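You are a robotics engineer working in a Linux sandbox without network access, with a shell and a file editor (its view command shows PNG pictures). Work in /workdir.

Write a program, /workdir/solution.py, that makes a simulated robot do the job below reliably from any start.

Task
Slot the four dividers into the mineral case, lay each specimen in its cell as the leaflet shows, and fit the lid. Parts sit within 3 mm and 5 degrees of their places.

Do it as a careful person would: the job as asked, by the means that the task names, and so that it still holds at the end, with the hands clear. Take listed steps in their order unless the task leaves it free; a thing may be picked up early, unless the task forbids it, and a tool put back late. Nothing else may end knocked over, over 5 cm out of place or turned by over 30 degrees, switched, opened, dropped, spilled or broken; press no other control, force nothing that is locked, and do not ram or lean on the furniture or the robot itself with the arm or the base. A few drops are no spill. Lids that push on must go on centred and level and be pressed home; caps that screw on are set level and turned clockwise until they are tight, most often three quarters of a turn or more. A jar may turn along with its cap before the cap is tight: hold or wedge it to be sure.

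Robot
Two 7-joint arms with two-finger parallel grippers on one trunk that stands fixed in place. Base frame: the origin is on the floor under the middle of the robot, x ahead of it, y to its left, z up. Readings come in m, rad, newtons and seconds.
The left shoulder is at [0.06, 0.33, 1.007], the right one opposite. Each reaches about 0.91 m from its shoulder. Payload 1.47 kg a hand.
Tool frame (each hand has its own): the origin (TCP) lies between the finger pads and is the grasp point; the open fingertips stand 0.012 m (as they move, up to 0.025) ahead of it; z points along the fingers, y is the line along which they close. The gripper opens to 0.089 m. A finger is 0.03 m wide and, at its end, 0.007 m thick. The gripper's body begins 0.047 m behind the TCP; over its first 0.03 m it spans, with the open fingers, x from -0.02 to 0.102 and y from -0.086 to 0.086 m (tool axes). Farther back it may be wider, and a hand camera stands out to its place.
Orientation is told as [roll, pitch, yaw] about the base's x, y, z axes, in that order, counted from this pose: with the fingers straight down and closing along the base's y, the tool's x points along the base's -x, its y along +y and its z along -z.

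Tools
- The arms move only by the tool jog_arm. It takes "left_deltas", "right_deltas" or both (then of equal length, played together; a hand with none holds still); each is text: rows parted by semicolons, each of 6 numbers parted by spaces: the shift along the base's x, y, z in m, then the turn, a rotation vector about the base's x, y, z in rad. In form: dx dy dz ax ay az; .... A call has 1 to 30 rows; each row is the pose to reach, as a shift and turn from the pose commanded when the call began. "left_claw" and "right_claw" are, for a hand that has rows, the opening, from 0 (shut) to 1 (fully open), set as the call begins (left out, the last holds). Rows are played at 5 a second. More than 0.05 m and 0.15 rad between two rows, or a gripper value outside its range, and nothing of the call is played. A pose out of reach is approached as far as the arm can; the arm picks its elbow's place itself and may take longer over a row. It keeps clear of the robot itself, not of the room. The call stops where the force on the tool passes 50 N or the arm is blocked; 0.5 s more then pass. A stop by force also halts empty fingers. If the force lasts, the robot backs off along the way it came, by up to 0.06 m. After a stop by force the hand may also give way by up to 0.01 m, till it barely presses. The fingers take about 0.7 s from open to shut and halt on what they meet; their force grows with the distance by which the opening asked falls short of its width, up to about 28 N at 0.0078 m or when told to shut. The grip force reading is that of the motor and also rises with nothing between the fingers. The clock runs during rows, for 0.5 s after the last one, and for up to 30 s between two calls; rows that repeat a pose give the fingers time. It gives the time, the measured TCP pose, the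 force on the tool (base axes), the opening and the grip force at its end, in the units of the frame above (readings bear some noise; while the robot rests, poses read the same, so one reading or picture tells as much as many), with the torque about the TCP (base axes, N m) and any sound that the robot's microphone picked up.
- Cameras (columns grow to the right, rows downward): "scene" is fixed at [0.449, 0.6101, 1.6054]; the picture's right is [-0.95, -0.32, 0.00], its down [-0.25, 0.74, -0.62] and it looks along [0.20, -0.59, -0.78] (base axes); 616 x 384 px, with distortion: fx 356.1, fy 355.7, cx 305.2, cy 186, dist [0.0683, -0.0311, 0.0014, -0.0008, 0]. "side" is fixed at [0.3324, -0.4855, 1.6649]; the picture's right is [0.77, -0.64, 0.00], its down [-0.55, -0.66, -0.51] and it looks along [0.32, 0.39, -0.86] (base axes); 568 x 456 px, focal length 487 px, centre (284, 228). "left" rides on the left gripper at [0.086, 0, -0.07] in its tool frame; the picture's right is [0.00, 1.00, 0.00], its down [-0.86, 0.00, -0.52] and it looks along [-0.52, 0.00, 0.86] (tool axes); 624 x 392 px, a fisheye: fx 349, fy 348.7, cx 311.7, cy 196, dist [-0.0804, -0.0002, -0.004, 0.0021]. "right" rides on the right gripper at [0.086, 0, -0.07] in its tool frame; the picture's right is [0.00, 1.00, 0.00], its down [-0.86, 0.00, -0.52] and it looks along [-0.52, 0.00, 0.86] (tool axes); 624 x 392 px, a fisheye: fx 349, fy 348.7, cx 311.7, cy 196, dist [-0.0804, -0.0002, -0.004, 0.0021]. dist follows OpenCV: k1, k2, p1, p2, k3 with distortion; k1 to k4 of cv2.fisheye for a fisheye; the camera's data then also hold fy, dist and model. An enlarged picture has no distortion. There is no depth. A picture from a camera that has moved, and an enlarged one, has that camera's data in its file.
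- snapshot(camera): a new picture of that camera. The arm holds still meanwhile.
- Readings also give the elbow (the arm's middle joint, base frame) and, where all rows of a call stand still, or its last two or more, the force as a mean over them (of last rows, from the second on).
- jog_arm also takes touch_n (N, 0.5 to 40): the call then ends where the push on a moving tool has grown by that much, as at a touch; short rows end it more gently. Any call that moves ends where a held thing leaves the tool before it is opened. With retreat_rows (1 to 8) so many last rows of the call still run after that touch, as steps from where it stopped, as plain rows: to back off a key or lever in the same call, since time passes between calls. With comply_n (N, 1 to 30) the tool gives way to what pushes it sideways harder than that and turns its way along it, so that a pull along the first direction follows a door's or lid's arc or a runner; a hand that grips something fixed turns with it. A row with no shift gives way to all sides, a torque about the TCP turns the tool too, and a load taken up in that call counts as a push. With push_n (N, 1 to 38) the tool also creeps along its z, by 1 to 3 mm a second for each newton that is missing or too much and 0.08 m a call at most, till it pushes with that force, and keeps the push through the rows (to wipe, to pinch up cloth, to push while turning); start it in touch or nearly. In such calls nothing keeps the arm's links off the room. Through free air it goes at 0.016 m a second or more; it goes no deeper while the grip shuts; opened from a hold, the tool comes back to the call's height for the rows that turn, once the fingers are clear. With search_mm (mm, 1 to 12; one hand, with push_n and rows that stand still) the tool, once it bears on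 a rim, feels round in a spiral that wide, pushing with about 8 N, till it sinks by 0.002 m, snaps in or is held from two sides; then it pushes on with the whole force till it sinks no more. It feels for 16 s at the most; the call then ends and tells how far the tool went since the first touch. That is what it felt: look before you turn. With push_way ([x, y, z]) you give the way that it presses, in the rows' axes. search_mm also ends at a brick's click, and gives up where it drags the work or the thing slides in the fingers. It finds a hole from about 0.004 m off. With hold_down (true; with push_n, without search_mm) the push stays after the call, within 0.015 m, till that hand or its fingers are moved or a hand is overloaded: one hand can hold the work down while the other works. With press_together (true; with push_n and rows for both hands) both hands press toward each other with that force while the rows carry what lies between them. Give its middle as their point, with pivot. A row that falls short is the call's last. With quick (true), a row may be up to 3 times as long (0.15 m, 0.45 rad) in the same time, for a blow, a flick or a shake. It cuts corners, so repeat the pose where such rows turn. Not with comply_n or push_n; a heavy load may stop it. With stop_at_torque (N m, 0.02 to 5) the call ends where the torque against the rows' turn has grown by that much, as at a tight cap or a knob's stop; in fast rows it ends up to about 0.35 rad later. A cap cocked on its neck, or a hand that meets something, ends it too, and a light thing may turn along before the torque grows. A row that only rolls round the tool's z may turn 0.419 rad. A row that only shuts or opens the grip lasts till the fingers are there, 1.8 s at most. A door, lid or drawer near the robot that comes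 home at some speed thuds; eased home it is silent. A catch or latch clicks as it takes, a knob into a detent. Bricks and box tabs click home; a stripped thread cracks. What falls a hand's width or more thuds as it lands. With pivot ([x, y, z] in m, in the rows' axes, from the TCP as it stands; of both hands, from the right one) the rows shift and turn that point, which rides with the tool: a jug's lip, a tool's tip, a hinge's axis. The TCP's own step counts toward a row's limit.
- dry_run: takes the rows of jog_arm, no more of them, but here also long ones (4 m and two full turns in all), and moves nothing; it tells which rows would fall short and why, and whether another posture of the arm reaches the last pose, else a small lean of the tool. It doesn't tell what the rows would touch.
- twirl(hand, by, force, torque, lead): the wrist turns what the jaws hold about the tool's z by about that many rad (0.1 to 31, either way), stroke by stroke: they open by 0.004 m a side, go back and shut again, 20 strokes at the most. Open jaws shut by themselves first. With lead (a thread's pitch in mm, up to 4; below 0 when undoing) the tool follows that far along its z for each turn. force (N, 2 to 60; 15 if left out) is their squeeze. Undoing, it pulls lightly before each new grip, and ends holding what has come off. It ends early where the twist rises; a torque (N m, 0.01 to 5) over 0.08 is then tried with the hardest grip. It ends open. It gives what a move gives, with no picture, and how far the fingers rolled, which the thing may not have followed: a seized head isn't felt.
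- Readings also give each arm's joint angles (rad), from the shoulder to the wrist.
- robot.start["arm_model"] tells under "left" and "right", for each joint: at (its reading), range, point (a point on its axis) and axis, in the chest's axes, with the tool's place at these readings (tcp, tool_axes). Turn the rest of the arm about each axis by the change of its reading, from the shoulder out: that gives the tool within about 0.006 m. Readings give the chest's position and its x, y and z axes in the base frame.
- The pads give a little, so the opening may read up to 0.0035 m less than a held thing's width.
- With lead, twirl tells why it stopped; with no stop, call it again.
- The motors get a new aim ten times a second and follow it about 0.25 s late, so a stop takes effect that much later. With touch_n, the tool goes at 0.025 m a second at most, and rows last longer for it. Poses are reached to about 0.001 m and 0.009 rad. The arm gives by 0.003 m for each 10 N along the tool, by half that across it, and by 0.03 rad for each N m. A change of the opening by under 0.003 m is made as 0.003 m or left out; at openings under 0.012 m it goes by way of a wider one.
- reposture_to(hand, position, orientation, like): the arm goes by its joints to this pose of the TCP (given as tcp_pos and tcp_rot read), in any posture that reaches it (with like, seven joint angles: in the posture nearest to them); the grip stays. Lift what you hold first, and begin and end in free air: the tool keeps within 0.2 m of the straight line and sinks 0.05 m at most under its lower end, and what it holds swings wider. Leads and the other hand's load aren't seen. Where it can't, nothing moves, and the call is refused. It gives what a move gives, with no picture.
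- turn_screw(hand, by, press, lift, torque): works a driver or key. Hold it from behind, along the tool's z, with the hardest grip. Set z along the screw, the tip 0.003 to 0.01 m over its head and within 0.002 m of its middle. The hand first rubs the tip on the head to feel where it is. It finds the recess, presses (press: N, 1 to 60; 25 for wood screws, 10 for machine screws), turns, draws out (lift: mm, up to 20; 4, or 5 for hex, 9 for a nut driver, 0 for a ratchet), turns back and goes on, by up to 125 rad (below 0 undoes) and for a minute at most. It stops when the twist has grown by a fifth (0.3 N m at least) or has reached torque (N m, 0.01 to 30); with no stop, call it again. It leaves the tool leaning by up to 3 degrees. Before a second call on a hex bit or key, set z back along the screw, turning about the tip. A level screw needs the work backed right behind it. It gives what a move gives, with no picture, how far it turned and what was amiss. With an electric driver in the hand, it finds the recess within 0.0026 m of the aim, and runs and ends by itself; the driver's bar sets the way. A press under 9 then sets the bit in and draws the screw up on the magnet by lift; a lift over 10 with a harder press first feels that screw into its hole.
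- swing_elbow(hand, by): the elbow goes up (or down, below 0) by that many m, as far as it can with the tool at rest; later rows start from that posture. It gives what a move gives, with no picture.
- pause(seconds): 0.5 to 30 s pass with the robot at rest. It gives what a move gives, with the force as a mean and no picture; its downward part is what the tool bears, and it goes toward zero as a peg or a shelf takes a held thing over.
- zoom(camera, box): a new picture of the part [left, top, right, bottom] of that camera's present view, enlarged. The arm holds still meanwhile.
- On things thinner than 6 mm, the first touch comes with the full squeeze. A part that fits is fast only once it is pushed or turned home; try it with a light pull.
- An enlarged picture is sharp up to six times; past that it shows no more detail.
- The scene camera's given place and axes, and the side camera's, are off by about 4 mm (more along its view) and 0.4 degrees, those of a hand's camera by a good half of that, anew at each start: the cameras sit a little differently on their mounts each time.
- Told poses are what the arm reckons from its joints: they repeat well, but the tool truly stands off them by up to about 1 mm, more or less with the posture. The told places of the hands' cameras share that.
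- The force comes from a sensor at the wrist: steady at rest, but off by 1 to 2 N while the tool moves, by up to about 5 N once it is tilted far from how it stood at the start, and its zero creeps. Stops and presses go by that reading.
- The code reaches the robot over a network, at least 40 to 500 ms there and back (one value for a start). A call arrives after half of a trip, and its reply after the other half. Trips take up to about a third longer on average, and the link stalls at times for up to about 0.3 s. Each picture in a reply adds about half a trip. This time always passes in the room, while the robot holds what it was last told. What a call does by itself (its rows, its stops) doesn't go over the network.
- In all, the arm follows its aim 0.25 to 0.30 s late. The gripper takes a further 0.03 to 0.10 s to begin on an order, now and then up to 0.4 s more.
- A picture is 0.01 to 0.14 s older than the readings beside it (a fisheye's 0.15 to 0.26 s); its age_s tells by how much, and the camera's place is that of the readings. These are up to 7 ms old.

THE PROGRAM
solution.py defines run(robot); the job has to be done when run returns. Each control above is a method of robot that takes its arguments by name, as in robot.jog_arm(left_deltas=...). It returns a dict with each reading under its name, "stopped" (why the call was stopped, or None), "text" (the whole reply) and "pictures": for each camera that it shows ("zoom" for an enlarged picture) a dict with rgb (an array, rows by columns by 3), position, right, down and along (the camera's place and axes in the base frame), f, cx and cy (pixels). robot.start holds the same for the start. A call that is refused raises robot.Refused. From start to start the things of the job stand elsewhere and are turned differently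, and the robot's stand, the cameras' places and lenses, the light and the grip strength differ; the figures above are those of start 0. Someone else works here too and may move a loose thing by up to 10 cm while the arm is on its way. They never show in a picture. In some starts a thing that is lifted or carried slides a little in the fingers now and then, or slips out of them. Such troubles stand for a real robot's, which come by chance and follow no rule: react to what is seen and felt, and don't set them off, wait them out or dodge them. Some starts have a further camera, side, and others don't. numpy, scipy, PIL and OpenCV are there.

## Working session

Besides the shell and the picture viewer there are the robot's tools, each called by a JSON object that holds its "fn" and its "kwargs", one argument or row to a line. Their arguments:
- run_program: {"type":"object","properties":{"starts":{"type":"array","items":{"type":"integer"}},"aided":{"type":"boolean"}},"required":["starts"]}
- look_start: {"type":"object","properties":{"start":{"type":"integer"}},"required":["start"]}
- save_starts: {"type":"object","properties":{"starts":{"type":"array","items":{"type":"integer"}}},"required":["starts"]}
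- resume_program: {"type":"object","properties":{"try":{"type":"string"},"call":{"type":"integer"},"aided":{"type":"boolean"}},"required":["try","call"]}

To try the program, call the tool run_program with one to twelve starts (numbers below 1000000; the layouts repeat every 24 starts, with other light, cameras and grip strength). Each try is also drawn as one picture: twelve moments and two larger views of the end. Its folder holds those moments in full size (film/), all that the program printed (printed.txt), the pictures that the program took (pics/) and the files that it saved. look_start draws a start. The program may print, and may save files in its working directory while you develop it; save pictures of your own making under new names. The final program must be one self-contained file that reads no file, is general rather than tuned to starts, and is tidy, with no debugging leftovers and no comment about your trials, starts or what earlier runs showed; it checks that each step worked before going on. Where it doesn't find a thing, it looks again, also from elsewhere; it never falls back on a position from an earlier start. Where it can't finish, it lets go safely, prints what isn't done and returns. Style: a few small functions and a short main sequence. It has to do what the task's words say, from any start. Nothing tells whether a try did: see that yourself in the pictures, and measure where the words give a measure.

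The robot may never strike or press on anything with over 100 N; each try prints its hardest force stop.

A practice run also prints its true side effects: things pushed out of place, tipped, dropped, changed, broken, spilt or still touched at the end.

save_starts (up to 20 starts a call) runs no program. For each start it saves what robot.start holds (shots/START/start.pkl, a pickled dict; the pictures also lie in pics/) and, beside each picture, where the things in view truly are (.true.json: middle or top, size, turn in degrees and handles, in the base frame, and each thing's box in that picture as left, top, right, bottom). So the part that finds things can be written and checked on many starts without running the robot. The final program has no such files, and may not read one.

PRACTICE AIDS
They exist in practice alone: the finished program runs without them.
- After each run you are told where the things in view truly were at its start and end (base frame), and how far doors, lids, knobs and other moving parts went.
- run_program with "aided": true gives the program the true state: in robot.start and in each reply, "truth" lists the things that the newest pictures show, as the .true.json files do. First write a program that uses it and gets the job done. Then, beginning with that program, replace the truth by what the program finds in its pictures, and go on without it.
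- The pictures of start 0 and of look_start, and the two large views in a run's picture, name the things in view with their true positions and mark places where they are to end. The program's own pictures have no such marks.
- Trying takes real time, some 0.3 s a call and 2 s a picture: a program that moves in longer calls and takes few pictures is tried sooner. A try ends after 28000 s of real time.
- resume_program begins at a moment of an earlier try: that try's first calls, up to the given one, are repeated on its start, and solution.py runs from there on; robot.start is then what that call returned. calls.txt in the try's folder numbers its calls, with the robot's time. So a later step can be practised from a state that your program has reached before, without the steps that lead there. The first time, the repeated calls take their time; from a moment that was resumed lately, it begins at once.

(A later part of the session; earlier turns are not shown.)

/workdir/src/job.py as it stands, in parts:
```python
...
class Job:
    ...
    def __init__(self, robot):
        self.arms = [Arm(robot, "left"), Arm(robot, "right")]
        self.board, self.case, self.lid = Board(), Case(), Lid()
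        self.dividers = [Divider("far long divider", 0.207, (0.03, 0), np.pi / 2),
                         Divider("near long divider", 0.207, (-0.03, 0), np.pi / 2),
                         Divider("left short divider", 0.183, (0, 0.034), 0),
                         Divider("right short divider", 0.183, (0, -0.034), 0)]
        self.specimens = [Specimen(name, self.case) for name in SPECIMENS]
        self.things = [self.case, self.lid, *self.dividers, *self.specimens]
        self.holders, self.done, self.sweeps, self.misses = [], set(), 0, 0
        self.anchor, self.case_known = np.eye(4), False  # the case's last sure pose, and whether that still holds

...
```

{"fn": "run_program", "kwargs": {
  "starts": [54,55,56,57,58,59,60,61,62,63,65,66]
}}

```text
start 54: the program ran to its end; ended at 2199 s after 714 calls; force stops 0; side effects: none; picture: runs/037_start54/film.png
truly, at the start (base frame, m): mineral case middle [0.674, 0.055, 0.767], turned -90.0 degrees; long divider middle [0.55, 0.32, 0.76], turned -90.0 degrees; short divider middle [0.77, -0.21, 0.76], turned -90.0 degrees; long divider middle [0.59, 0.32, 0.76], turned -90.0 degrees; short divider middle [0.81, -0.21, 0.76], turned -90.0 degrees; jasper specimen middle [0.674, -0.281, 0.759], turned 104.0 degrees; malachite specimen middle [0.671, -0.356, 0.753], turned 176.0 degrees; quartz specimen middle [0.765, -0.348, 0.755], turned 116.0 degrees; sodalite specimen middle [0.622, -0.354, 0.751], turned 52.0 degrees; sulphur specimen middle [0.632, -0.135, 0.759], turned -113.0 degrees; amethyst specimen middle [0.563, -0.282, 0.759], turned -102.0 degrees; rhodonite specimen middle [0.556, -0.139, 0.759], turned -138.0 degrees; obsidian specimen middle [0.701, -0.136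, 0.759], turned -66.0 degrees; calcite specimen middle [0.571, -0.203, 0.759], turned -24.0 degrees; glazed case lid middle [0.73, 0.325, 0.764], turned -90.0 degrees
truly, at the end (base frame, m): mineral case middle [0.671, 0.054, 0.767], turned -90.0 degrees; long divider middle [0.702, 0.054, 0.768], turned -90.0 degrees; short divider middle [0.671, 0.088, 0.768], turned -180.0 degrees; long divider middle [0.642, 0.054, 0.768], turned -90.0 degrees; short divider middle [0.672, 0.02, 0.768], turned -180.0 degrees; jasper specimen middle [0.735, 0.122, 0.767], turned -89.0 degrees; malachite specimen middle [0.735, 0.055, 0.767], turned -90.0 degrees; quartz specimen middle [0.735, -0.014, 0.767], turned -90.0 degrees; sodalite specimen middle [0.674, 0.122, 0.767], turned -90.0 degrees; sulphur specimen middle [0.674, 0.053, 0.767], turned -89.0 degrees; amethyst specimen middle [0.674, -0.013, 0.767], turned -89.0 degrees; rhodonite specimen middle [0.614, 0.121, 0.767], turned -90.0 degrees; obsidian specimen middle [0.614, 0.054, 0.767], turned -89.0 degrees; calcite specimen middle [0.615, -0.014, 0.767], turned -90.0 degrees; glazed case lid middle [0.672, 0.054, 0.797], turned -90.0 degrees
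The case is fitted, filled and closed.

start 55: the program ran to its end; ended at 2191 s after 695 calls; force stops 0; side effects: none; picture: runs/037_start55/film.png
truly, at the start (base frame, m): mineral case middle [0.675, -0.045, 0.767], turned -90.0 degrees; long divider middle [0.55, 0.22, 0.76], turned -90.0 degrees; short divider middle [0.77, -0.31, 0.76], turned -90.0 degrees; long divider middle [0.59, 0.22, 0.76], turned -90.0 degrees; short divider middle [0.81, -0.31, 0.76], turned -90.0 degrees; jasper specimen middle [0.716, -0.398, 0.759], turned -115.0 degrees; malachite specimen middle [0.564, -0.235, 0.759], turned -63.0 degrees; quartz specimen middle [0.701, -0.309, 0.759], turned -107.0 degrees; sodalite specimen middle [0.782, -0.445, 0.756], turned 29.0 degrees; sulphur specimen middle [0.724, -0.239, 0.759], turned 164.0 degrees; amethyst specimen middle [0.573, -0.412, 0.759], turned 172.0 degrees; rhodonite specimen middle [0.563, -0.31, 0.759], turned -104.0 degrees; obsidian specimen middle [0.641, -0.453, 0.751], turned 84.0 degrees; calcite specimen middle [0.667, -0.369, 0.759], turned 94.0 degrees; glazed case lid middle [0.754, 0.28, 0.764], turned 8.0 degrees
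truly, at the end (base frame, m): mineral case middle [0.675, -0.046, 0.767], turned -90.0 degrees; long divider middle [0.646, -0.045, 0.768], turned -90.0 degrees; short divider middle [0.676, -0.08, 0.768], turned 180.0 degrees; long divider middle [0.706, -0.046, 0.768], turned -90.0 degrees; short divider middle [0.676, -0.012, 0.768], turned 180.0 degrees; jasper specimen middle [0.74, 0.022, 0.767], turned -91.0 degrees; malachite specimen middle [0.739, -0.045, 0.767], turned -90.0 degrees; quartz specimen middle [0.739, -0.114, 0.767], turned -90.0 degrees; sodalite specimen middle [0.679, 0.023, 0.767], turned -90.0 degrees; sulphur specimen middle [0.678, -0.046, 0.767], turned -89.0 degrees; amethyst specimen middle [0.678, -0.112, 0.767], turned -91.0 degrees; rhodonite specimen middle [0.619, 0.023, 0.767], turned -91.0 degrees; obsidian specimen middle [0.618, -0.045, 0.767], turned -91.0 degrees; calcite specimen middle [0.618, -0.113, 0.767], turned -91.0 degrees; glazed case lid middle [0.676, -0.046, 0.797], turned 90.0 degrees
The case is fitted, filled and closed.

start 56: the program ran to its end; ended at 1940 s after 648 calls; force stops 0; side effects: none; picture: runs/037_start56/film.png
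truly, at the start (base frame, m): mineral case middle [0.674, 0.005, 0.767], turned -90.0 degrees; long divider middle [0.55, 0.27, 0.76], turned -90.0 degrees; short divider middle [0.77, -0.26, 0.76], turned -90.0 degrees; long divider middle [0.59, 0.27, 0.76], turned -90.0 degrees; short divider middle [0.81, -0.26, 0.76], turned -90.0 degrees; jasper specimen middle [0.564, -0.395, 0.756], turned 114.0 degrees; malachite specimen middle [0.676, -0.403, 0.751], turned -38.0 degrees; quartz specimen middle [0.787, -0.397, 0.754], turned 171.0 degrees; sodalite specimen middle [0.726, -0.272, 0.759], turned -158.0 degrees; sulphur specimen middle [0.563, -0.195, 0.759], turned -142.0 degrees; amethyst specimen middle [0.732, -0.219, 0.759], turned -172.0 degrees; rhodonite specimen middle [0.563, -0.26, 0.759], turned -104.0 degrees; obsidian specimen middle [0.676, -0.19, 0.759], turned 119.0 degrees; calcite specimen middle [0.71, -0.341, 0.759], turned 159.0 degrees; glazed case lid middle [0.735, 0.343, 0.764], turned -171.0 degrees; blue craft board middle [0.685, 0.005, 0.748], turned -90.0 degrees
truly, at the end (base frame, m): mineral case middle [0.673, 0.004, 0.767], turned -90.0 degrees; long divider middle [0.703, 0.004, 0.768], turned -90.0 degrees; short divider middle [0.673, -0.03, 0.768], turned 180.0 degrees; long divider middle [0.643, 0.005, 0.768], turned -90.0 degrees; short divider middle [0.673, 0.038, 0.768], turned 180.0 degrees; jasper specimen middle [0.737, 0.072, 0.767], turned -90.0 degrees; malachite specimen middle [0.736, 0.005, 0.767], turned -90.0 degrees; quartz specimen middle [0.736, -0.063, 0.767], turned -89.0 degrees; sodalite specimen middle [0.677, 0.073, 0.767], turned -90.0 degrees; sulphur specimen middle [0.676, 0.004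, 0.767], turned -89.0 degrees; amethyst specimen middle [0.675, -0.062, 0.767], turned -91.0 degrees; rhodonite specimen middle [0.617, 0.072, 0.767], turned -91.0 degrees; obsidian specimen middle [0.616, 0.005, 0.767], turned -89.0 degrees; calcite specimen middle [0.616, -0.063, 0.767], turned -91.0 degrees; glazed case lid middle [0.673, 0.005, 0.797], turned -90.0 degrees
The case is fitted, filled and closed.

start 57: the program ran to its end; ended at 2095 s after 733 calls; force stops 0; side effects: none; picture: runs/037_start57/film.png
truly, at the start (base frame, m): mineral case middle [0.674, 0.055, 0.767], turned -90.0 degrees; long divider middle [0.55, 0.32, 0.76], turned -90.0 degrees; short divider middle [0.77, -0.21, 0.76], turned -90.0 degrees; long divider middle [0.59, 0.32, 0.76], turned -90.0 degrees; short divider middle [0.81, -0.21, 0.76], turned -90.0 degrees; jasper specimen middle [0.569, -0.209, 0.759], turned 154.0 degrees; malachite specimen middle [0.564, -0.135, 0.759], turned -63.0 degrees; quartz specimen middle [0.692, -0.199, 0.759], turned -84.0 degrees; sodalite specimen middle [0.701, -0.283, 0.759], turned -113.0 degrees; sulphur specimen middle [0.668, -0.137, 0.759], turned -69.0 degrees; amethyst specimen middle [0.717, -0.353, 0.751], turned 33.0 degrees; rhodonite specimen middle [0.58, -0.266, 0.759], turned 103.0 degrees; obsidian specimen middle [0.622, -0.345, 0.756], turned 19.0 degrees; calcite specimen middle [0.63, -0.277, 0.759], turned -90.0 degrees; glazed case lid middle [0.73, 0.325, 0.764], turned -90.0 degrees; blue craft board middle [0.685, 0.055, 0.748], turned -90.0 degrees
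truly, at the end (base frame, m): mineral case middle [0.676, 0.053, 0.767], turned -90.0 degrees; long divider middle [0.646, 0.053, 0.768], turned -90.0 degrees; short divider middle [0.676, 0.087, 0.768], turned -180.0 degrees; long divider middle [0.706, 0.053, 0.768], turned -90.0 degrees; short divider middle [0.677, 0.019, 0.768], turned -180.0 degrees; jasper specimen middle [0.739, 0.121, 0.767], turned -90.0 degrees; malachite specimen middle [0.74, 0.053, 0.767], turned -89.0 degrees; quartz specimen middle [0.739, -0.015, 0.767], turned -90.0 degrees; sodalite specimen middle [0.679, 0.12, 0.767], turned -89.0 degrees; sulphur specimen middle [0.681, 0.053, 0.767], turned -89.0 degrees; amethyst specimen middle [0.679, -0.015, 0.767], turned -90.0 degrees; rhodonite specimen middle [0.62, 0.119, 0.767], turned -90.0 degrees; obsidian specimen middle [0.619, 0.052, 0.767], turned -88.0 degrees; calcite specimen middle [0.62, -0.015, 0.767], turned -90.0 degrees; glazed case lid middle [0.677, 0.052, 0.797], turned -90.0 degrees
The case is fitted, filled and closed.

start 58: the program ran to its end; ended at 1975 s after 645 calls; force stops 0; side effects: none; picture: runs/037_start58/film.png
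truly, at the start (base frame, m): mineral case middle [0.674, 0.005, 0.767], turned -90.0 degrees; long divider middle [0.55, 0.27, 0.76], turned -90.0 degrees; short divider middle [0.77, -0.26, 0.76], turned -90.0 degrees; long divider middle [0.59, 0.27, 0.76], turned -90.0 degrees; short divider middle [0.81, -0.26, 0.76], turned -90.0 degrees; jasper specimen middle [0.636, -0.403, 0.751], turned 3.0 degrees; malachite specimen middle [0.647, -0.324, 0.759], turned -79.0 degrees; quartz specimen middle [0.726, -0.31, 0.759], turned -97.0 degrees; sodalite specimen middle [0.721, -0.399, 0.754], turned 131.0 degrees; sulphur specimen middle [0.691, -0.237, 0.759], turned 4.0 degrees; amethyst specimen middle [0.56, -0.403, 0.752], turned 121.0 degrees; rhodonite specimen middle [0.563, -0.26, 0.759], turned -104.0 degrees; obsidian specimen middle [0.701, -0.186, 0.759], turned -66.0 degrees; calcite specimen middle [0.632, -0.26, 0.759], turned -107.0 degrees; glazed case lid middle [0.728, 0.331, 0.764], turned -173.0 degrees
truly, at the end (base frame, m): mineral case middle [0.674, 0.004, 0.767], turned -90.0 degrees; long divider middle [0.705, 0.004, 0.768], turned -90.0 degrees; short divider middle [0.675, -0.03, 0.768], turned 180.0 degrees; long divider middle [0.645, 0.004, 0.768], turned -90.0 degrees; short divider middle [0.675, 0.037, 0.768], turned 180.0 degrees; jasper specimen middle [0.738, 0.072, 0.767], turned -90.0 degrees; malachite specimen middle [0.738, 0.003, 0.767], turned -90.0 degrees; quartz specimen middle [0.737, -0.065, 0.767], turned -90.0 degrees; sodalite specimen middle [0.678, 0.071, 0.767], turned -90.0 degrees; sulphur specimen middle [0.677, 0.003, 0.767], turned -89.0 degrees; amethyst specimen middle [0.678, -0.064,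 0.767], turned -90.0 degrees; rhodonite specimen middle [0.619, 0.072, 0.767], turned -91.0 degrees; obsidian specimen middle [0.618, 0.004, 0.767], turned -91.0 degrees; calcite specimen middle [0.617, -0.064, 0.767], turned -91.0 degrees; glazed case lid middle [0.675, 0.003, 0.797], turned -90.0 degrees
The case is fitted, filled and closed.

start 59: the program ran to its end; ended at 1914 s after 686 calls; force stops 0; side effects: none; picture: runs/037_start59/film.png
truly, at the start (base frame, m): mineral case middle [0.674, 0.055, 0.767], turned -90.0 degrees; long divider middle [0.55, 0.32, 0.76], turned -90.0 degrees; short divider middle [0.77, -0.21, 0.76], turned -90.0 degrees; long divider middle [0.59, 0.32, 0.76], turned -90.0 degrees; short divider middle [0.81, -0.21, 0.76], turned -90.0 degrees; jasper specimen middle [0.638, -0.244, 0.759], turned 27.0 degrees; malachite specimen middle [0.564, -0.135, 0.759], turned -63.0 degrees; quartz specimen middle [0.723, -0.348, 0.754], turned 153.0 degrees; sodalite specimen middle [0.701, -0.283, 0.759], turned -113.0 degrees; sulphur specimen middle [0.564, -0.195, 0.759], turned -106.0 degrees; amethyst specimen middle [0.581, -0.35, 0.753], turned -154.0 degrees; rhodonite specimen middle [0.578, -0.255, 0.759], turned 67.0 degrees; obsidian specimen middle [0.731, -0.171, 0.759], turned -29.0 degrees; calcite specimen middle [0.725, -0.226, 0.759], turned 177.0 degrees; glazed case lid middle [0.73, 0.325, 0.764], turned -90.0 degrees; blue craft board middle [0.685, 0.055, 0.748], turned -90.0 degrees
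truly, at the end (base frame, m): mineral case middle [0.673, 0.053, 0.767], turned -90.0 degrees; long divider middle [0.704, 0.053, 0.768], turned -90.0 degrees; short divider middle [0.674, 0.019, 0.768], turned -180.0 degrees; long divider middle [0.644, 0.053, 0.768], turned -90.0 degrees; short divider middle [0.673, 0.087, 0.768], turned -180.0 degrees; jasper specimen middle [0.736, 0.12, 0.767], turned -90.0 degrees; malachite specimen middle [0.736, 0.053, 0.767], turned -91.0 degrees; quartz specimen middle [0.736, -0.016, 0.767], turned -90.0 degrees; sodalite specimen middle [0.676, 0.12, 0.767], turned -90.0 degrees; sulphur specimen middle [0.676, 0.052, 0.767], turned -88.0 degrees; amethyst specimen middle [0.676, -0.015, 0.767], turned -90.0 degrees; rhodonite specimen middle [0.616, 0.12, 0.767], turned -91.0 degrees; obsidian specimen middle [0.616, 0.052, 0.767], turned -89.0 degrees; calcite specimen middle [0.616, -0.016, 0.767], turned -90.0 degrees; glazed case lid middle [0.673, 0.052, 0.797], turned -90.0 degrees
The case is fitted, filled and closed.

start 60: the program ran to its end; ended at 2030 s after 696 calls; force stops 0; side effects: none; picture: runs/037_start60/film.png
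truly, at the start (base frame, m): mineral case middle [0.675, -0.095, 0.767], turned -90.0 degrees; long divider middle [0.55, 0.17, 0.76], turned -90.0 degrees; short divider middle [0.77, -0.36, 0.76], turned -90.0 degrees; long divider middle [0.59, 0.17, 0.76], turned -90.0 degrees; short divider middle [0.81, -0.36, 0.76], turned -90.0 degrees; jasper specimen middle [0.607, -0.455, 0.759], turned 4.0 degrees; malachite specimen middle [0.571, -0.295, 0.759], turned -15.0 degrees; quartz specimen middle [0.686, -0.436, 0.759], turned -125.0 degrees; sodalite specimen middle [0.643, -0.357, 0.759], turned -69.0 degrees; sulphur specimen middle [0.708, -0.38, 0.759], turned 9.0 degrees; amethyst specimen middle [0.734, -0.497, 0.755], turned -64.0 degrees; rhodonite specimen middle [0.563, -0.36, 0.759], turned -104.0 degrees; obsidian specimen middle [0.701, -0.286, 0.759], turned -66.0 degrees; calcite specimen middle [0.676, -0.502, 0.751], turned -160.0 degrees; glazed case lid middle [0.73, 0.175, 0.764], turned -90.0 degrees
truly, at the end (base frame, m): mineral case middle [0.67, -0.097, 0.767], turned -89.0 degrees; long divider middle [0.641, -0.098, 0.768], turned -89.0 degrees; short divider middle [0.672, -0.132, 0.768], turned 1.0 degrees; long divider middle [0.701, -0.097, 0.768], turned -89.0 degrees; short divider middle [0.67, -0.063, 0.768], turned 1.0 degrees; jasper specimen middle [0.733, -0.029, 0.767], turned -89.0 degrees; malachite specimen middle [0.734, -0.097, 0.767], turned -89.0 degrees; quartz specimen middle [0.735, -0.165, 0.767], turned -89.0 degrees; sodalite specimen middle [0.672, -0.03, 0.767], turned -89.0 degrees; sulphur specimen middle [0.673, -0.098, 0.767], turned -88.0 degrees; amethyst specimen middle [0.675, -0.165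, 0.767], turned -90.0 degrees; rhodonite specimen middle [0.614, -0.031, 0.767], turned -89.0 degrees; obsidian specimen middle [0.613, -0.099, 0.767], turned -89.0 degrees; calcite specimen middle [0.615, -0.167, 0.767], turned -89.0 degrees; glazed case lid middle [0.671, -0.097, 0.797], turned -89.0 degrees
The case is fitted, filled and closed.

start 61: the program ran to its end; ended at 3041 s after 995 calls; force stops 0; side effects: none; picture: runs/037_start61/film.png
truly, at the start (base frame, m): mineral case middle [0.674, 0.055, 0.767], turned -90.0 degrees; long divider middle [0.55, 0.32, 0.76], turned -90.0 degrees; short divider middle [0.77, -0.21, 0.76], turned -90.0 degrees; long divider middle [0.59, 0.32, 0.76], turned -90.0 degrees; short divider middle [0.81, -0.21, 0.76], turned -90.0 degrees; jasper specimen middle [0.617, -0.253, 0.759], turned 57.0 degrees; malachite specimen middle [0.605, -0.151, 0.759], turned 165.0 degrees; quartz specimen middle [0.73, -0.265, 0.759], turned 139.0 degrees; sodalite specimen middle [0.699, -0.329, 0.759], turned -86.0 degrees; sulphur specimen middle [0.697, -0.149, 0.759], turned 126.0 degrees; amethyst specimen middle [0.563, -0.282, 0.759], turned -102.0 degrees; rhodonite specimen middle [0.563, -0.21, 0.759], turned -104.0 degrees; obsidian specimen middle [0.756, -0.354, 0.751], turned -115.0 degrees; calcite specimen middle [0.588, -0.354, 0.751], turned -22.0 degrees; glazed case lid middle [0.73, 0.325, 0.764], turned -90.0 degrees; blue craft board middle [0.685, 0.055, 0.748], turned -90.0 degrees
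truly, at the end (base frame, m): mineral case middle [0.671, 0.053, 0.767], turned -90.0 degrees; long divider middle [0.642, 0.053, 0.768], turned -90.0 degrees; short divider middle [0.672, 0.087, 0.768], turned -180.0 degrees; long divider middle [0.702, 0.053, 0.768], turned 90.0 degrees; short divider middle [0.672, 0.019, 0.768], turned 180.0 degrees; jasper specimen middle [0.735, 0.121, 0.767], turned -90.0 degrees; malachite specimen middle [0.734, 0.053, 0.767], turned -90.0 degrees; quartz specimen middle [0.735, -0.016, 0.767], turned -90.0 degrees; sodalite specimen middle [0.675, 0.12, 0.767], turned -90.0 degrees; sulphur specimen middle [0.675, 0.052, 0.767], turned -88.0 degrees; amethyst specimen middle [0.674, -0.014, 0.767], turned -89.0 degrees; rhodonite specimen middle [0.615, 0.121, 0.767], turned -90.0 degrees; obsidian specimen middle [0.615, 0.054, 0.767], turned -91.0 degrees; calcite specimen middle [0.616, -0.015, 0.767], turned -91.0 degrees; glazed case lid middle [0.672, 0.053, 0.797], turned -90.0 degrees
The case is fitted, filled and closed.

start 62: the program ran to its end; ended at 1962 s after 682 calls; force stops 0; side effects: none; picture: runs/037_start62/film.png
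truly, at the start (base frame, m): mineral case middle [0.675, -0.045, 0.767], turned -90.0 degrees; long divider middle [0.55, 0.22, 0.76], turned -90.0 degrees; short divider middle [0.77, -0.31, 0.76], turned -90.0 degrees; long divider middle [0.59, 0.22, 0.76], turned -90.0 degrees; short divider middle [0.81, -0.31, 0.76], turned -90.0 degrees; jasper specimen middle [0.582, -0.449, 0.755], turned 111.0 degrees; malachite specimen middle [0.556, -0.321, 0.759], turned 51.0 degrees; quartz specimen middle [0.708, -0.284, 0.759], turned 43.0 degrees; sodalite specimen middle [0.781, -0.45, 0.751], turned 9.0 degrees; sulphur specimen middle [0.557, -0.393, 0.759], turned 16.0 degrees; amethyst specimen middle [0.731, -0.345, 0.759], turned -148.0 degrees; rhodonite specimen middle [0.623, -0.29, 0.759], turned -16.0 degrees; obsidian specimen middle [0.701, -0.454, 0.751], turned -87.0 degrees; calcite specimen middle [0.632, -0.366, 0.759], turned 124.0 degrees; glazed case lid middle [0.73, 0.225, 0.764], turned -90.0 degrees; blue craft board middle [0.685, -0.045, 0.748], turned -90.0 degrees
truly, at the end (base frame, m): mineral case middle [0.675, -0.046, 0.767], turned -90.0 degrees; long divider middle [0.646, -0.046, 0.768], turned -90.0 degrees; short divider middle [0.676, -0.079, 0.768], turned -180.0 degrees; long divider middle [0.706, -0.045, 0.768], turned -90.0 degrees; short divider middle [0.675, -0.011, 0.768], turned -180.0 degrees; jasper specimen middle [0.738, 0.023, 0.767], turned -90.0 degrees; malachite specimen middle [0.738, -0.044, 0.767], turned -90.0 degrees; quartz specimen middle [0.739, -0.113, 0.767], turned -89.0 degrees; sodalite specimen middle [0.678, 0.022, 0.767], turned -90.0 degrees; sulphur specimen middle [0.68, -0.045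, 0.767], turned -89.0 degrees; amethyst specimen middle [0.679, -0.114, 0.767], turned -90.0 degrees; rhodonite specimen middle [0.618, 0.022, 0.767], turned -90.0 degrees; obsidian specimen middle [0.618, -0.045, 0.767], turned -90.0 degrees; calcite specimen middle [0.619, -0.114, 0.767], turned -89.0 degrees; glazed case lid middle [0.676, -0.045, 0.797], turned -90.0 degrees
The case is fitted, filled and closed.

start 63: the program ran to its end; ended at 2329 s after 777 calls; force stops 0; side effects: none; picture: runs/037_start63/film.png
truly, at the start (base frame, m): mineral case middle [0.674, -0.145, 0.767], turned -90.0 degrees; long divider middle [0.55, 0.12, 0.76], turned -90.0 degrees; short divider middle [0.77, -0.41, 0.76], turned -90.0 degrees; long divider middle [0.59, 0.12, 0.76], turned -90.0 degrees; short divider middle [0.81, -0.41, 0.76], turned -90.0 degrees; jasper specimen middle [0.632, -0.483, 0.759], turned -85.0 degrees; malachite specimen middle [0.564, -0.335, 0.759], turned -63.0 degrees; quartz specimen middle [0.68, -0.553, 0.751], turned -65.0 degrees; sodalite specimen middle [0.718, -0.404, 0.759], turned 142.0 degrees; sulphur specimen middle [0.632, -0.336, 0.759], turned -113.0 degrees; amethyst specimen middle [0.578, -0.5, 0.759], turned 21.0 degrees; rhodonite specimen middle [0.574, -0.446, 0.759], turned -149.0 degrees; obsidian specimen middle [0.613, -0.553, 0.751], turned -168.0 degrees; calcite specimen middle [0.632, -0.41, 0.759], turned -107.0 degrees; glazed case lid middle [0.73, 0.125, 0.764], turned -90.0 degrees; blue craft board middle [0.685, -0.145, 0.748], turned -90.0 degrees
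truly, at the end (base frame, m): mineral case middle [0.671, -0.144, 0.767], turned -90.0 degrees; long divider middle [0.642, -0.144, 0.768], turned -90.0 degrees; short divider middle [0.672, -0.178, 0.768], turned 0.0 degrees; long divider middle [0.702, -0.144, 0.768], turned -90.0 degrees; short divider middle [0.672, -0.11, 0.768], turned 0.0 degrees; jasper specimen middle [0.735, -0.076, 0.767], turned -91.0 degrees; malachite specimen middle [0.735, -0.144, 0.767], turned -90.0 degrees; quartz specimen middle [0.735, -0.212, 0.767], turned -89.0 degrees; sodalite specimen middle [0.674, -0.076, 0.767], turned -90.0 degrees; sulphur specimen middle [0.675, -0.144, 0.767], turned -89.0 degrees; amethyst specimen middle [0.674, -0.212, 0.767], turned -89.0 degrees; rhodonite specimen middle [0.615, -0.077, 0.767], turned -90.0 degrees; obsidian specimen middle [0.615, -0.144, 0.767], turned -89.0 degrees; calcite specimen middle [0.615, -0.213, 0.767], turned -90.0 degrees; glazed case lid middle [0.672, -0.144, 0.797], turned -90.0 degrees
The case is fitted, filled and closed.

start 65: the program ran to its end; ended at 2088 s after 731 calls; force stops 0; side effects: none; picture: runs/037_start65/film.png
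truly, at the start (base frame, m): mineral case middle [0.674, 0.055, 0.767], turned -90.0 degrees; long divider middle [0.55, 0.32, 0.76], turned -90.0 degrees; short divider middle [0.77, -0.21, 0.76], turned -90.0 degrees; long divider middle [0.59, 0.32, 0.76], turned -90.0 degrees; short divider middle [0.81, -0.21, 0.76], turned -90.0 degrees; jasper specimen middle [0.607, -0.348, 0.755], turned -117.0 degrees; malachite specimen middle [0.564, -0.135, 0.759], turned -63.0 degrees; quartz specimen middle [0.699, -0.18, 0.759], turned -115.0 degrees; sodalite specimen middle [0.678, -0.294, 0.759], turned -18.0 degrees; sulphur specimen middle [0.632, -0.135, 0.759], turned -113.0 degrees; amethyst specimen middle [0.563, -0.282, 0.759], turned -102.0 degrees; rhodonite specimen middle [0.563, -0.21, 0.759], turned -104.0 degrees; obsidian specimen middle [0.781, -0.347, 0.755], turned -174.0 degrees; calcite specimen middle [0.673, -0.237, 0.759], turned -70.0 degrees; glazed case lid middle [0.741, 0.373, 0.764], turned -88.0 degrees
truly, at the end (base frame, m): mineral case middle [0.673, 0.057, 0.767], turned -90.0 degrees; long divider middle [0.704, 0.057, 0.768], turned -90.0 degrees; short divider middle [0.674, 0.091, 0.768], turned 180.0 degrees; long divider middle [0.644, 0.057, 0.768], turned -90.0 degrees; short divider middle [0.674, 0.022, 0.768], turned 180.0 degrees; jasper specimen middle [0.737, 0.125, 0.767], turned -89.0 degrees; malachite specimen middle [0.737, 0.057, 0.767], turned -90.0 degrees; quartz specimen middle [0.736, -0.011, 0.767], turned -90.0 degrees; sodalite specimen middle [0.677, 0.125, 0.767], turned -90.0 degrees; sulphur specimen middle [0.677, 0.057, 0.767], turned -89.0 degrees; amethyst specimen middle [0.676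, -0.01, 0.767], turned -91.0 degrees; rhodonite specimen middle [0.617, 0.125, 0.767], turned -91.0 degrees; obsidian specimen middle [0.616, 0.057, 0.767], turned -89.0 degrees; calcite specimen middle [0.617, -0.011, 0.767], turned -91.0 degrees; glazed case lid middle [0.673, 0.057, 0.797], turned -90.0 degrees
The case is fitted, filled and closed.

start 66: the program ran to its end; ended at 3219 s after 1094 calls; force stops 0; side effects: none; picture: runs/037_start66/film.png
truly, at the start (base frame, m): mineral case middle [0.674, 0.005, 0.767], turned -90.0 degrees; long divider middle [0.55, 0.27, 0.76], turned -90.0 degrees; short divider middle [0.77, -0.26, 0.76], turned -90.0 degrees; long divider middle [0.59, 0.27, 0.76], turned -90.0 degrees; short divider middle [0.81, -0.26, 0.76], turned -90.0 degrees; jasper specimen middle [0.734, -0.397, 0.755], turned 17.0 degrees; malachite specimen middle [0.564, -0.185, 0.759], turned -63.0 degrees; quartz specimen middle [0.701, -0.259, 0.759], turned -107.0 degrees; sodalite specimen middle [0.571, -0.358, 0.759], turned -154.0 degrees; sulphur specimen middle [0.66, -0.407, 0.751], turned 54.0 degrees; amethyst specimen middle [0.643, -0.341, 0.759], turned -139.0 degrees; rhodonite specimen middle [0.563, -0.26, 0.759], turned -104.0 degrees; obsidian specimen middle [0.642, -0.201, 0.759], turned 152.0 degrees; calcite specimen middle [0.632, -0.26, 0.759], turned -107.0 degrees; glazed case lid middle [0.73, 0.275, 0.764], turned -90.0 degrees; blue craft board middle [0.685, 0.005, 0.748], turned -90.0 degrees
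truly, at the end (base frame, m): mineral case middle [0.672, 0.009, 0.767], turned -91.0 degrees; long divider middle [0.643, 0.01, 0.768], turned -91.0 degrees; short divider middle [0.673, 0.043, 0.768], turned 179.0 degrees; long divider middle [0.702, 0.009, 0.768], turned -91.0 degrees; short divider middle [0.672, -0.025, 0.768], turned -1.0 degrees; jasper specimen middle [0.737, 0.076, 0.767], turned -91.0 degrees; malachite specimen middle [0.735, 0.008, 0.767], turned -92.0 degrees; quartz specimen middle [0.734, -0.06, 0.767], turned -91.0 degrees; sodalite specimen middle [0.678, 0.077, 0.767], turned -91.0 degrees; sulphur specimen middle [0.676, 0.009, 0.767], turned -89.0 degrees; amethyst specimen middle [0.673, -0.058, 0.767], turned -93.0 degrees; rhodonite specimen middle [0.618, 0.078, 0.767], turned -94.0 degrees; obsidian specimen middle [0.614, 0.011, 0.767], turned -91.0 degrees; calcite specimen middle [0.613, -0.057, 0.767], turned -92.0 degrees; glazed case lid middle [0.673, 0.009, 0.797], turned -91.0 degrees
The case is fitted, filled and closed.
```

```bash
cd /workdir; for r in 61 66; do echo == $r; grep -E "^(MEASURE|ROUTE|RAKE|TAKE|SIGHT.* (False|lost)|UNSTACK|SWEEP|PUTDOWN|INSTALL|INSPECT|CARRY)|left the tool" runs/037_start$r/log.txt | sed -E 's/^ +c([0-9]+) .*left the tool.*/   c\1 LEFT THE TOOL/; s/ w [0-9.+]+ take.*//; s/ +\([0-9]+s\)//' | cut -c1-130 > tmp/l$r.txt; grep INSTALL tmp/l$r.txt | awk '{printf "%s %s; ", $2, $(NF-2)}'; echo; done; for r in 54 55 56 57 58 59 60 61 62 63 65 66; do echo -n "$r: slips $(grep -c 'left the tool' runs/037_start$r/log.txt) takeF $(grep -c '^TAKE.* False' runs/037_start$r/log.txt) sweeps $(grep -c '^SWEEP' runs/037_start$r/log.txt) putdown $(grep -c '^PUTDOWN' runs/037_start$r/log.txt) rake $(grep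 -c '^RAKE' runs/037_start$r/log.txt) measF $(grep -c '^MEASURE.* False' runs/037_start$r/log.txt)"; echo; done
```

```text
== 61
far 222; far 404; near 437; left 475; right 513; jasper 550; malachite 583; quartz 617; sodalite 670; sulphur 702; amethyst 734; rhodonite 765; obsidian 816; calcite 850; lid 993; 
== 66
far 108; near 142; left 177; right 347; right 540; right 625; jasper 676; malachite 708; quartz 743; sodalite 775; sulphur 807; amethyst 839; rhodonite 871; obsidian 903; calcite 935; lid 1092; 
54: slips 0 takeF 1 sweeps 1 putdown 0 rake 0 measF 0
55: slips 0 takeF 0 sweeps 1 putdown 0 rake 0 measF 0
56: slips 0 takeF 0 sweeps 1 putdown 0 rake 0 measF 0
57: slips 0 takeF 0 sweeps 1 putdown 0 rake 0 measF 0
58: slips 0 takeF 0 sweeps 1 putdown 0 rake 0 measF 0
59: slips 0 takeF 0 sweeps 1 putdown 0 rake 0 measF 0
60: slips 1 takeF 1 sweeps 1 putdown 0 rake 0 measF 0
61: slips 1 takeF 15 sweeps 1 putdown 0 rake 3 measF 0
62: slips 0 takeF 0 sweeps 1 putdown 0 rake 0 measF 0
63: slips 0 takeF 0 sweeps 1 putdown 0 rake 0 measF 0
65: slips 0 takeF 0 sweeps 1 putdown 0 rake 0 measF 0
66: slips 1 takeF 0 sweeps 1 putdown 0 rake 21 measF 0
```

View /workdir/runs/037_start66/film.png

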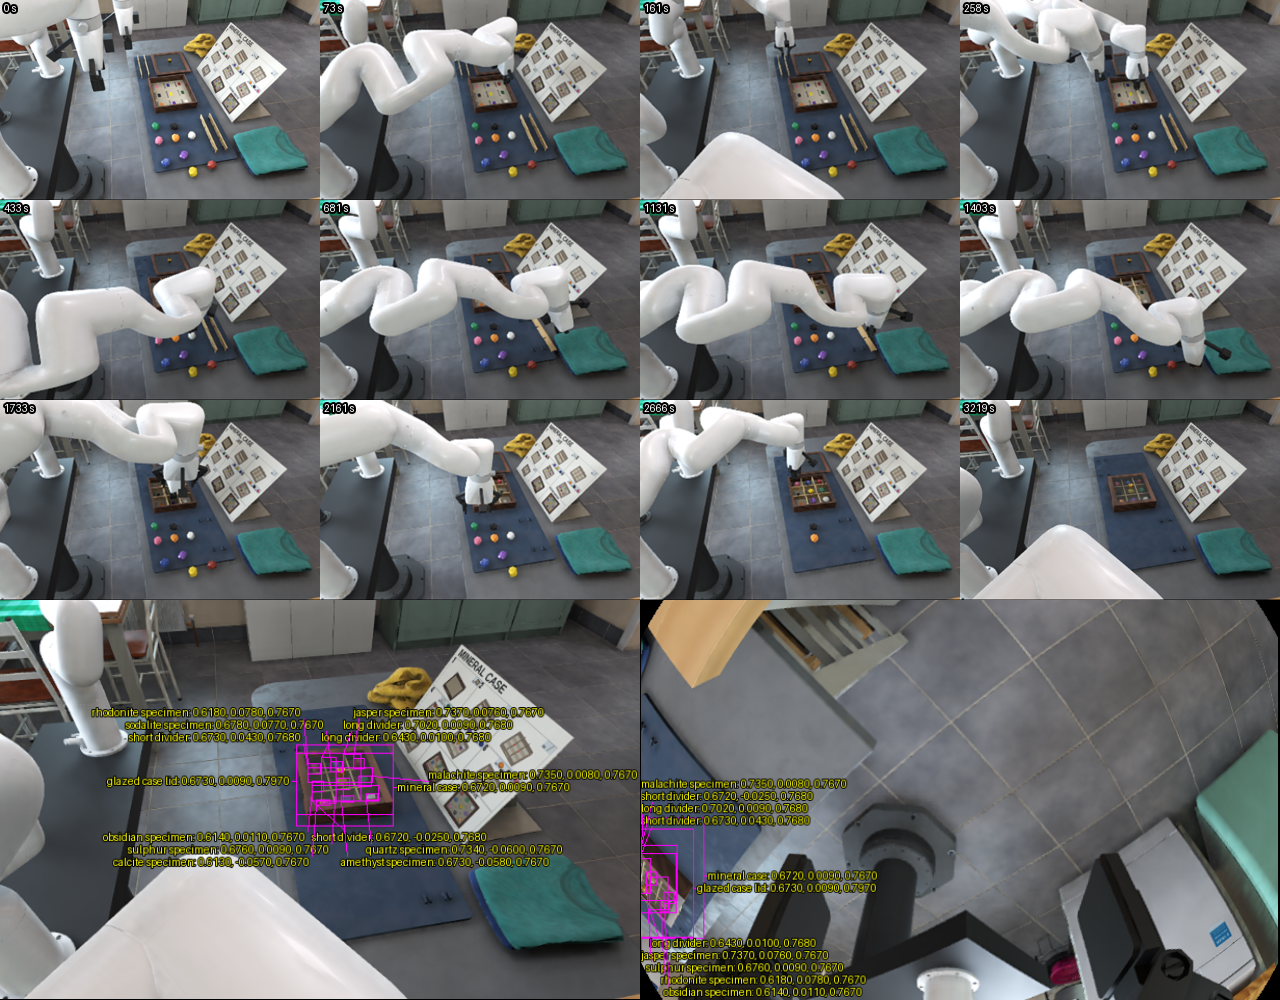

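```bash
cd /workdir; awk '/INSTALL left short/{f=1} f{print} /INSTALL right short divider True/{exit}' tmp/l66.txt | grep -v "^ROUTE" | sed 's/right short divider//' | cut -c1-100 | head -90
```

```text
INSTALL left short divider True call 177 t 503
MEASURE  True [ 809.  -260.6  760.1] yaw -89.9 tilt 0.3
TAKE  True width 4.0 (4.0)
   c194 LEFT THE TOOL
CARRY  off [-131.1  227.5    0. ] mm [ 7.9  7.9 87.8] deg
MEASURE  True [ 833.7 -263.   750. ] yaw -84.8 tilt 89.9
RAKE  [ 826.6 -207.8  750. ] yaw -100.8 tilt 89.9
MEASURE  True [ 833.8 -263.2  750.3] yaw -84.9 tilt 90.1
RAKE  [ 833.4 -226.3  750.3] yaw -103.9 tilt 90.1
MEASURE  True [ 833.6 -263.3  750. ] yaw -84.9 tilt 90.1
RAKE  [ 830.6 -235.1  750. ] yaw -104.5 tilt 90.1
MEASURE  True [ 833.7 -263.3  749.9] yaw -84.9 tilt 90.2
RAKE  [ 829.7 -314.7  749.9] yaw -105.4 tilt 90.2
MEASURE  True [ 833.9 -263.1  750.3] yaw -84.8 tilt 90.2
RAKE  [ 830.9 -233.   750.3] yaw -104.5 tilt 90.2
MEASURE  True [ 833.5 -263.1  750. ] yaw -84.9 tilt 90.1
RAKE  [ 825.8 -207.5  750. ] yaw -104.9 tilt 90.1
MEASURE  True [ 833.6 -263.2  750.2] yaw -85.0 tilt 90.1
RAKE  [ 831.6 -296.5  750.2] yaw -103.9 tilt 90.1
MEASURE  True [ 833.6 -263.1  750. ] yaw -84.8 tilt 90.2
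RAKE  [ 831.7 -232.9  750. ] yaw -105.4 tilt 90.2
MEASURE  True [ 833.9 -262.9  750.2] yaw -84.8 tilt 90.2
RAKE  [ 828.3 -324.7  750.2] yaw -107.1 tilt 90.2
MEASURE  True [ 833.4 -263.2  749.8] yaw -84.8 tilt 89.9
RAKE  [ 824.5 -201.7  749.8] yaw -105.4 tilt 89.9
MEASURE  True [ 833.7 -263.4  750.2] yaw -84.9 tilt 90.1
RAKE  [ 833.6 -226.5  750.2] yaw -103.7 tilt 90.1
INSTALL  False call 347 t 1053
MEASURE far long divider True [701.5   4.9 767.8] yaw -90.3 tilt 0.2  off [-0.   0.3 -0.7] mm [-0.2 
MEASURE near long divider True [641.6   5.1 767.7] yaw -90.3 tilt 0.2  off [-0.   0.1 -0.8] mm [ 0. 
MEASURE left short divider True [671.1  38.7 768.1] yaw 180.0 tilt 0.3  off [ 0.  -0.3 -0.4] mm [ 0.
INSPECT missing ['', 'jasper', 'malachite', 'quartz', 'sodalite', 'sulphur', 'amethyst', 'rhodonite'
UNSTACK call 373
MEASURE  True [ 833.7 -263.3  750.1] yaw -84.9 tilt 90.2
RAKE  [ 832.8 -229.7  750.1] yaw -104.5 tilt 90.2
MEASURE  True [ 833.7 -263.2  749.9] yaw -84.9 tilt 90.1
RAKE  [ 834.3 -226.3  749.9] yaw -103.9 tilt 90.1
MEASURE  True [ 833.8 -262.9  750.1] yaw -84.9 tilt 89.9
RAKE  [ 832.2 -308.6  750.1] yaw -105.9 tilt 89.9
MEASURE  True [ 833.7 -263.1  750. ] yaw -84.8 tilt 90.1
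RAKE  [ 829.6 -227.1  750. ] yaw -99.5 tilt 90.1
MEASURE  True [ 833.7 -263.4  750.1] yaw -84.8 tilt 90.2
RAKE  [ 830.  -308.3  750.1] yaw -106.2 tilt 90.2
MEASURE  True [ 835.7 -325.   750.1] yaw -97.6 tilt 89.9
RAKE  [ 835.  -334.2  750.1] yaw -106.1 tilt 89.9
MEASURE  True [ 833.3 -328.7  750.1] yaw -104.1 tilt 90.4
RAKE  [ 828.1 -354.5  750.1] yaw -115.3 tilt 90.4
MEASURE  True [ 828.4 -330.3  750.2] yaw -99.7 tilt 90.2
RAKE  [ 804.7 -321.8  750.2] yaw -76.2 tilt 90.2
MEASURE  True [ 811.5 -311.8  754. ] yaw -76.8 tilt 112.5
RAKE  [ 810.2 -311.8  754. ] yaw -58.3 tilt 112.5
MEASURE  True [ 808.1 -313.3  754.4] yaw -64.4 tilt 112.6
RAKE  [ 750.2 -259.7  754.4] yaw -54.2 tilt 112.6
MEASURE  True [ 789.2 -282.7  755.1] yaw -61.8 tilt 92.1
TAKE  True width 24.0 (24.0)
CARRY  off [-34.2  29.3 101.1] mm [-45.1   0.    0.3] deg
TAKE  True width 4.0 (4.0)
CARRY  off [-0.   0.5 -0.6] mm [-0.1  0.1 -0.2] deg
INSTALL  False call 540 t 1737
MEASURE far long divider True [701.2   5.3 768.4] yaw -90.6 tilt 0.5  off [ 0.1 -0.4 -0.1] mm [-0.5 
MEASURE near long divider True [641.4   5.6 767.9] yaw -90.6 tilt 0.1  off [ 0.1 -0.3 -0.6] mm [-0.1
MEASURE left short divider True [671.8  39.7 767.9] yaw 179.6 tilt 0.3  off [-0.1 -0.2 -0.6] mm [-0.
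INSPECT missing ['', 'jasper', 'malachite', 'quartz', 'sodalite', 'sulphur', 'amethyst', 'rhodonite'
MEASURE  True [671.4 -28.3 767.6] yaw -0.8 tilt 0.9  off [ 0.1 -0.3 -0.9] mm [ 0.9 -0.  -0.3] deg
TAKE  True width 4.0 (4.0)
CARRY  off [-93.6 -94.9  -8.9] mm [ 0.1  0.2 -0. ] deg
UNSTACK call 589
MEASURE  True [ 576.8 -122.7  760.4] yaw -0.4 tilt 0.2
TAKE  True width 4.0 (4.0)
CARRY  off [ 0.3  0.  -0. ] mm [ 0.2 -0.1 -0. ] deg
MEASURE  True [671.3 -24.9 768. ] yaw -0.9 tilt 0.5  off [ 0.4  0.2 -0.5] mm [0.5 0.1 0.2] deg
INSTALL  True call 625 t 1980
```

```bash
cd /workdir; awk '{print} /INSTALL far long divider True/{exit}' tmp/l61.txt | sed 's/far long divider//' | cut -c1-100 | head -120
```

```text
SWEEP
MEASURE  True [589.6 320.9 759.5] yaw -90.0 tilt 0.9
ROUTE  left seat cost 0.6
TAKE  True width 4.0 (4.0)
   c53 LEFT THE TOOL
CARRY  off [-243.7 -106.     0. ] mm [-0.6  0.1  0.1] deg
MEASURE  True [604.7 319.9 754.7] yaw -90.1 tilt 113.8
ROUTE  left REST [0.636 0.    0.87 ] cost 125.7
RAKE  [604.7 294.8 754.7] yaw -82.4 tilt 113.8
MEASURE  True [599.6 283.1 754.1] yaw -87.8 tilt 110.0
ROUTE  left REST [0.636 0.    0.87 ] cost 23.7
TAKE  False width 27.6 (24.0)
CARRY  off [-228.1 -103.9  -12.8] mm [-109.9   -2.4    1.4] deg
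MEASURE  True [599.9 283.2 754.2] yaw -87.8 tilt 109.7
ROUTE  left REST [0.636 0.    0.87 ] cost 23.1
TAKE  False width 28.8 (24.0)
CARRY  off [-227.8 -104.2  -13.2] mm [-109.7   -2.4    1.5] deg
MEASURE  True [614.1 283.5 750.3] yaw -86.8 tilt 91.6
ROUTE  left REST [0.636 0.    0.87 ] cost 126.0
RAKE  [614.1 283.2 750.3] yaw -85.1 tilt 91.6
MEASURE  True [611.3 283.4 750.3] yaw -86.5 tilt 90.8
ROUTE  left REST [0.636 0.    0.87 ] cost 120.2
RAKE  [611.2 281.  750.3] yaw -81.7 tilt 90.8
MEASURE  True [606.7 278.8 750.5] yaw -85.1 tilt 89.2
ROUTE  left REST [0.636 0.    0.87 ] cost 15.8
TAKE  False width 33.2 (24.0)
CARRY  off [-222.8  -98.4  -17.4] mm [89.1  3.9  3.8] deg
MEASURE  True [607.1 278.7 750.6] yaw -85.1 tilt 89.4
ROUTE  left REST [0.636 0.    0.87 ] cost 16.0
TAKE  False width 34.1 (24.0)
CARRY  off [-222.9  -98.2  -17.1] mm [89.3  3.9  3.8] deg
MEASURE  True [606.6 278.3 750.3] yaw -85.0 tilt 88.2
ROUTE  left REST [0.636 0.    0.87 ] cost 16.9
TAKE  False width 33.5 (24.0)
CARRY  off [-222.8  -98.4  -17.2] mm [88.2  3.8  3.8] deg
MEASURE  True [606.9 278.8 750.5] yaw -85.1 tilt 88.4
ROUTE  left REST [0.636 0.    0.87 ] cost 16.3
TAKE  False width 33.2 (24.0)
CARRY  off [-222.7  -98.3  -17.4] mm [88.3  3.8  3.9] deg
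MEASURE  True [606.9 278.8 750.5] yaw -85.1 tilt 89.4
ROUTE  left REST [0.636 0.    0.87 ] cost 16.0
TAKE  False width 35.3 (24.0)
CARRY  off [-222.8  -98.3  -17.1] mm [89.4  3.9  3.8] deg
MEASURE  True [606.9 278.8 750.5] yaw -85.2 tilt 89.8
ROUTE  left REST [0.636 0.    0.87 ] cost 15.8
TAKE  False width 34.7 (24.0)
CARRY  off [-222.9  -98.2  -17.2] mm [89.7  3.9  3.8] deg
INSTALL  False call 222 t 791
INSPECT missing ['', 'near long divider', 'left short divider', 'right short divider', 'jasper', 'ma
UNSTACK call 222
MEASURE  True [606.8 278.8 750.6] yaw -85.1 tilt 89.7
ROUTE  left REST [0.636 0.    0.87 ] cost 16.1
TAKE  False width 31.3 (24.0)
CARRY  off [-222.6  -98.1  -17.2] mm [89.6  3.8  3.9] deg
MEASURE  True [606.8 278.8 750.5] yaw -85.1 tilt 89.6
ROUTE  left REST [0.636 0.    0.87 ] cost 15.9
TAKE  False width 34.7 (24.0)
CARRY  off [-222.9  -98.5  -17.5] mm [89.5  3.9  3.8] deg
MEASURE  True [606.7 279.  750.6] yaw -85.2 tilt 89.6
ROUTE  left REST [0.636 0.    0.87 ] cost 16.0
TAKE  False width 33.2 (24.0)
CARRY  off [-222.8  -98.1  -17.3] mm [89.5  3.9  3.8] deg
MEASURE  True [606.9 278.7 750.6] yaw -85.2 tilt 88.0
ROUTE  left REST [0.636 0.    0.87 ] cost 16.2
TAKE  False width 30.4 (24.0)
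CARRY  off [-222.6  -98.3  -17.3] mm [88.   3.8  3.9] deg
MEASURE  True [606.8 279.  750.5] yaw -85.2 tilt 88.5
ROUTE  left REST [0.636 0.    0.87 ] cost 16.2
TAKE  False width 31.6 (24.0)
CARRY  off [-222.7  -98.4  -17.2] mm [88.5  3.9  3.8] deg
MEASURE  True [606.8 278.8 750.6] yaw -85.1 tilt 89.5
ROUTE  left REST [0.636 0.    0.87 ] cost 15.6
TAKE  False width 34.1 (24.0)
CARRY  off [-222.8  -98.2  -17.3] mm [89.5  3.9  3.8] deg
MEASURE  True [607.1 278.8 750.8] yaw -85.1 tilt 88.8
ROUTE  left REST [0.636 0.    0.87 ] cost 15.5
TAKE  False width 33.2 (24.0)
CARRY  off [-222.8  -98.2  -17.4] mm [88.8  3.8  3.9] deg
MEASURE  True [607.2 278.7 750.6] yaw -85.2 tilt 88.1
ROUTE  left REST [0.636 0.    0.87 ] cost 16.2
TAKE  True width 23.9 (24.0)
CARRY  off [-55.5  68.5 101.5] mm [ 35.1 -35.3 -84.9] deg
ROUTE  right seat cost 5.3
TAKE  True width 4.0 (4.0)
CARRY  off [ 0.1 -0.   0.3] mm [ 0.3 -0.1  0. ] deg
MEASURE  True [704.4  55.4 767.8] yaw 90.0 tilt 0.4  off [ 0.3 -0.1 -0.7] mm [ 0.4 -0.   0. ] deg
INSTALL  True call 404 t 1305
```

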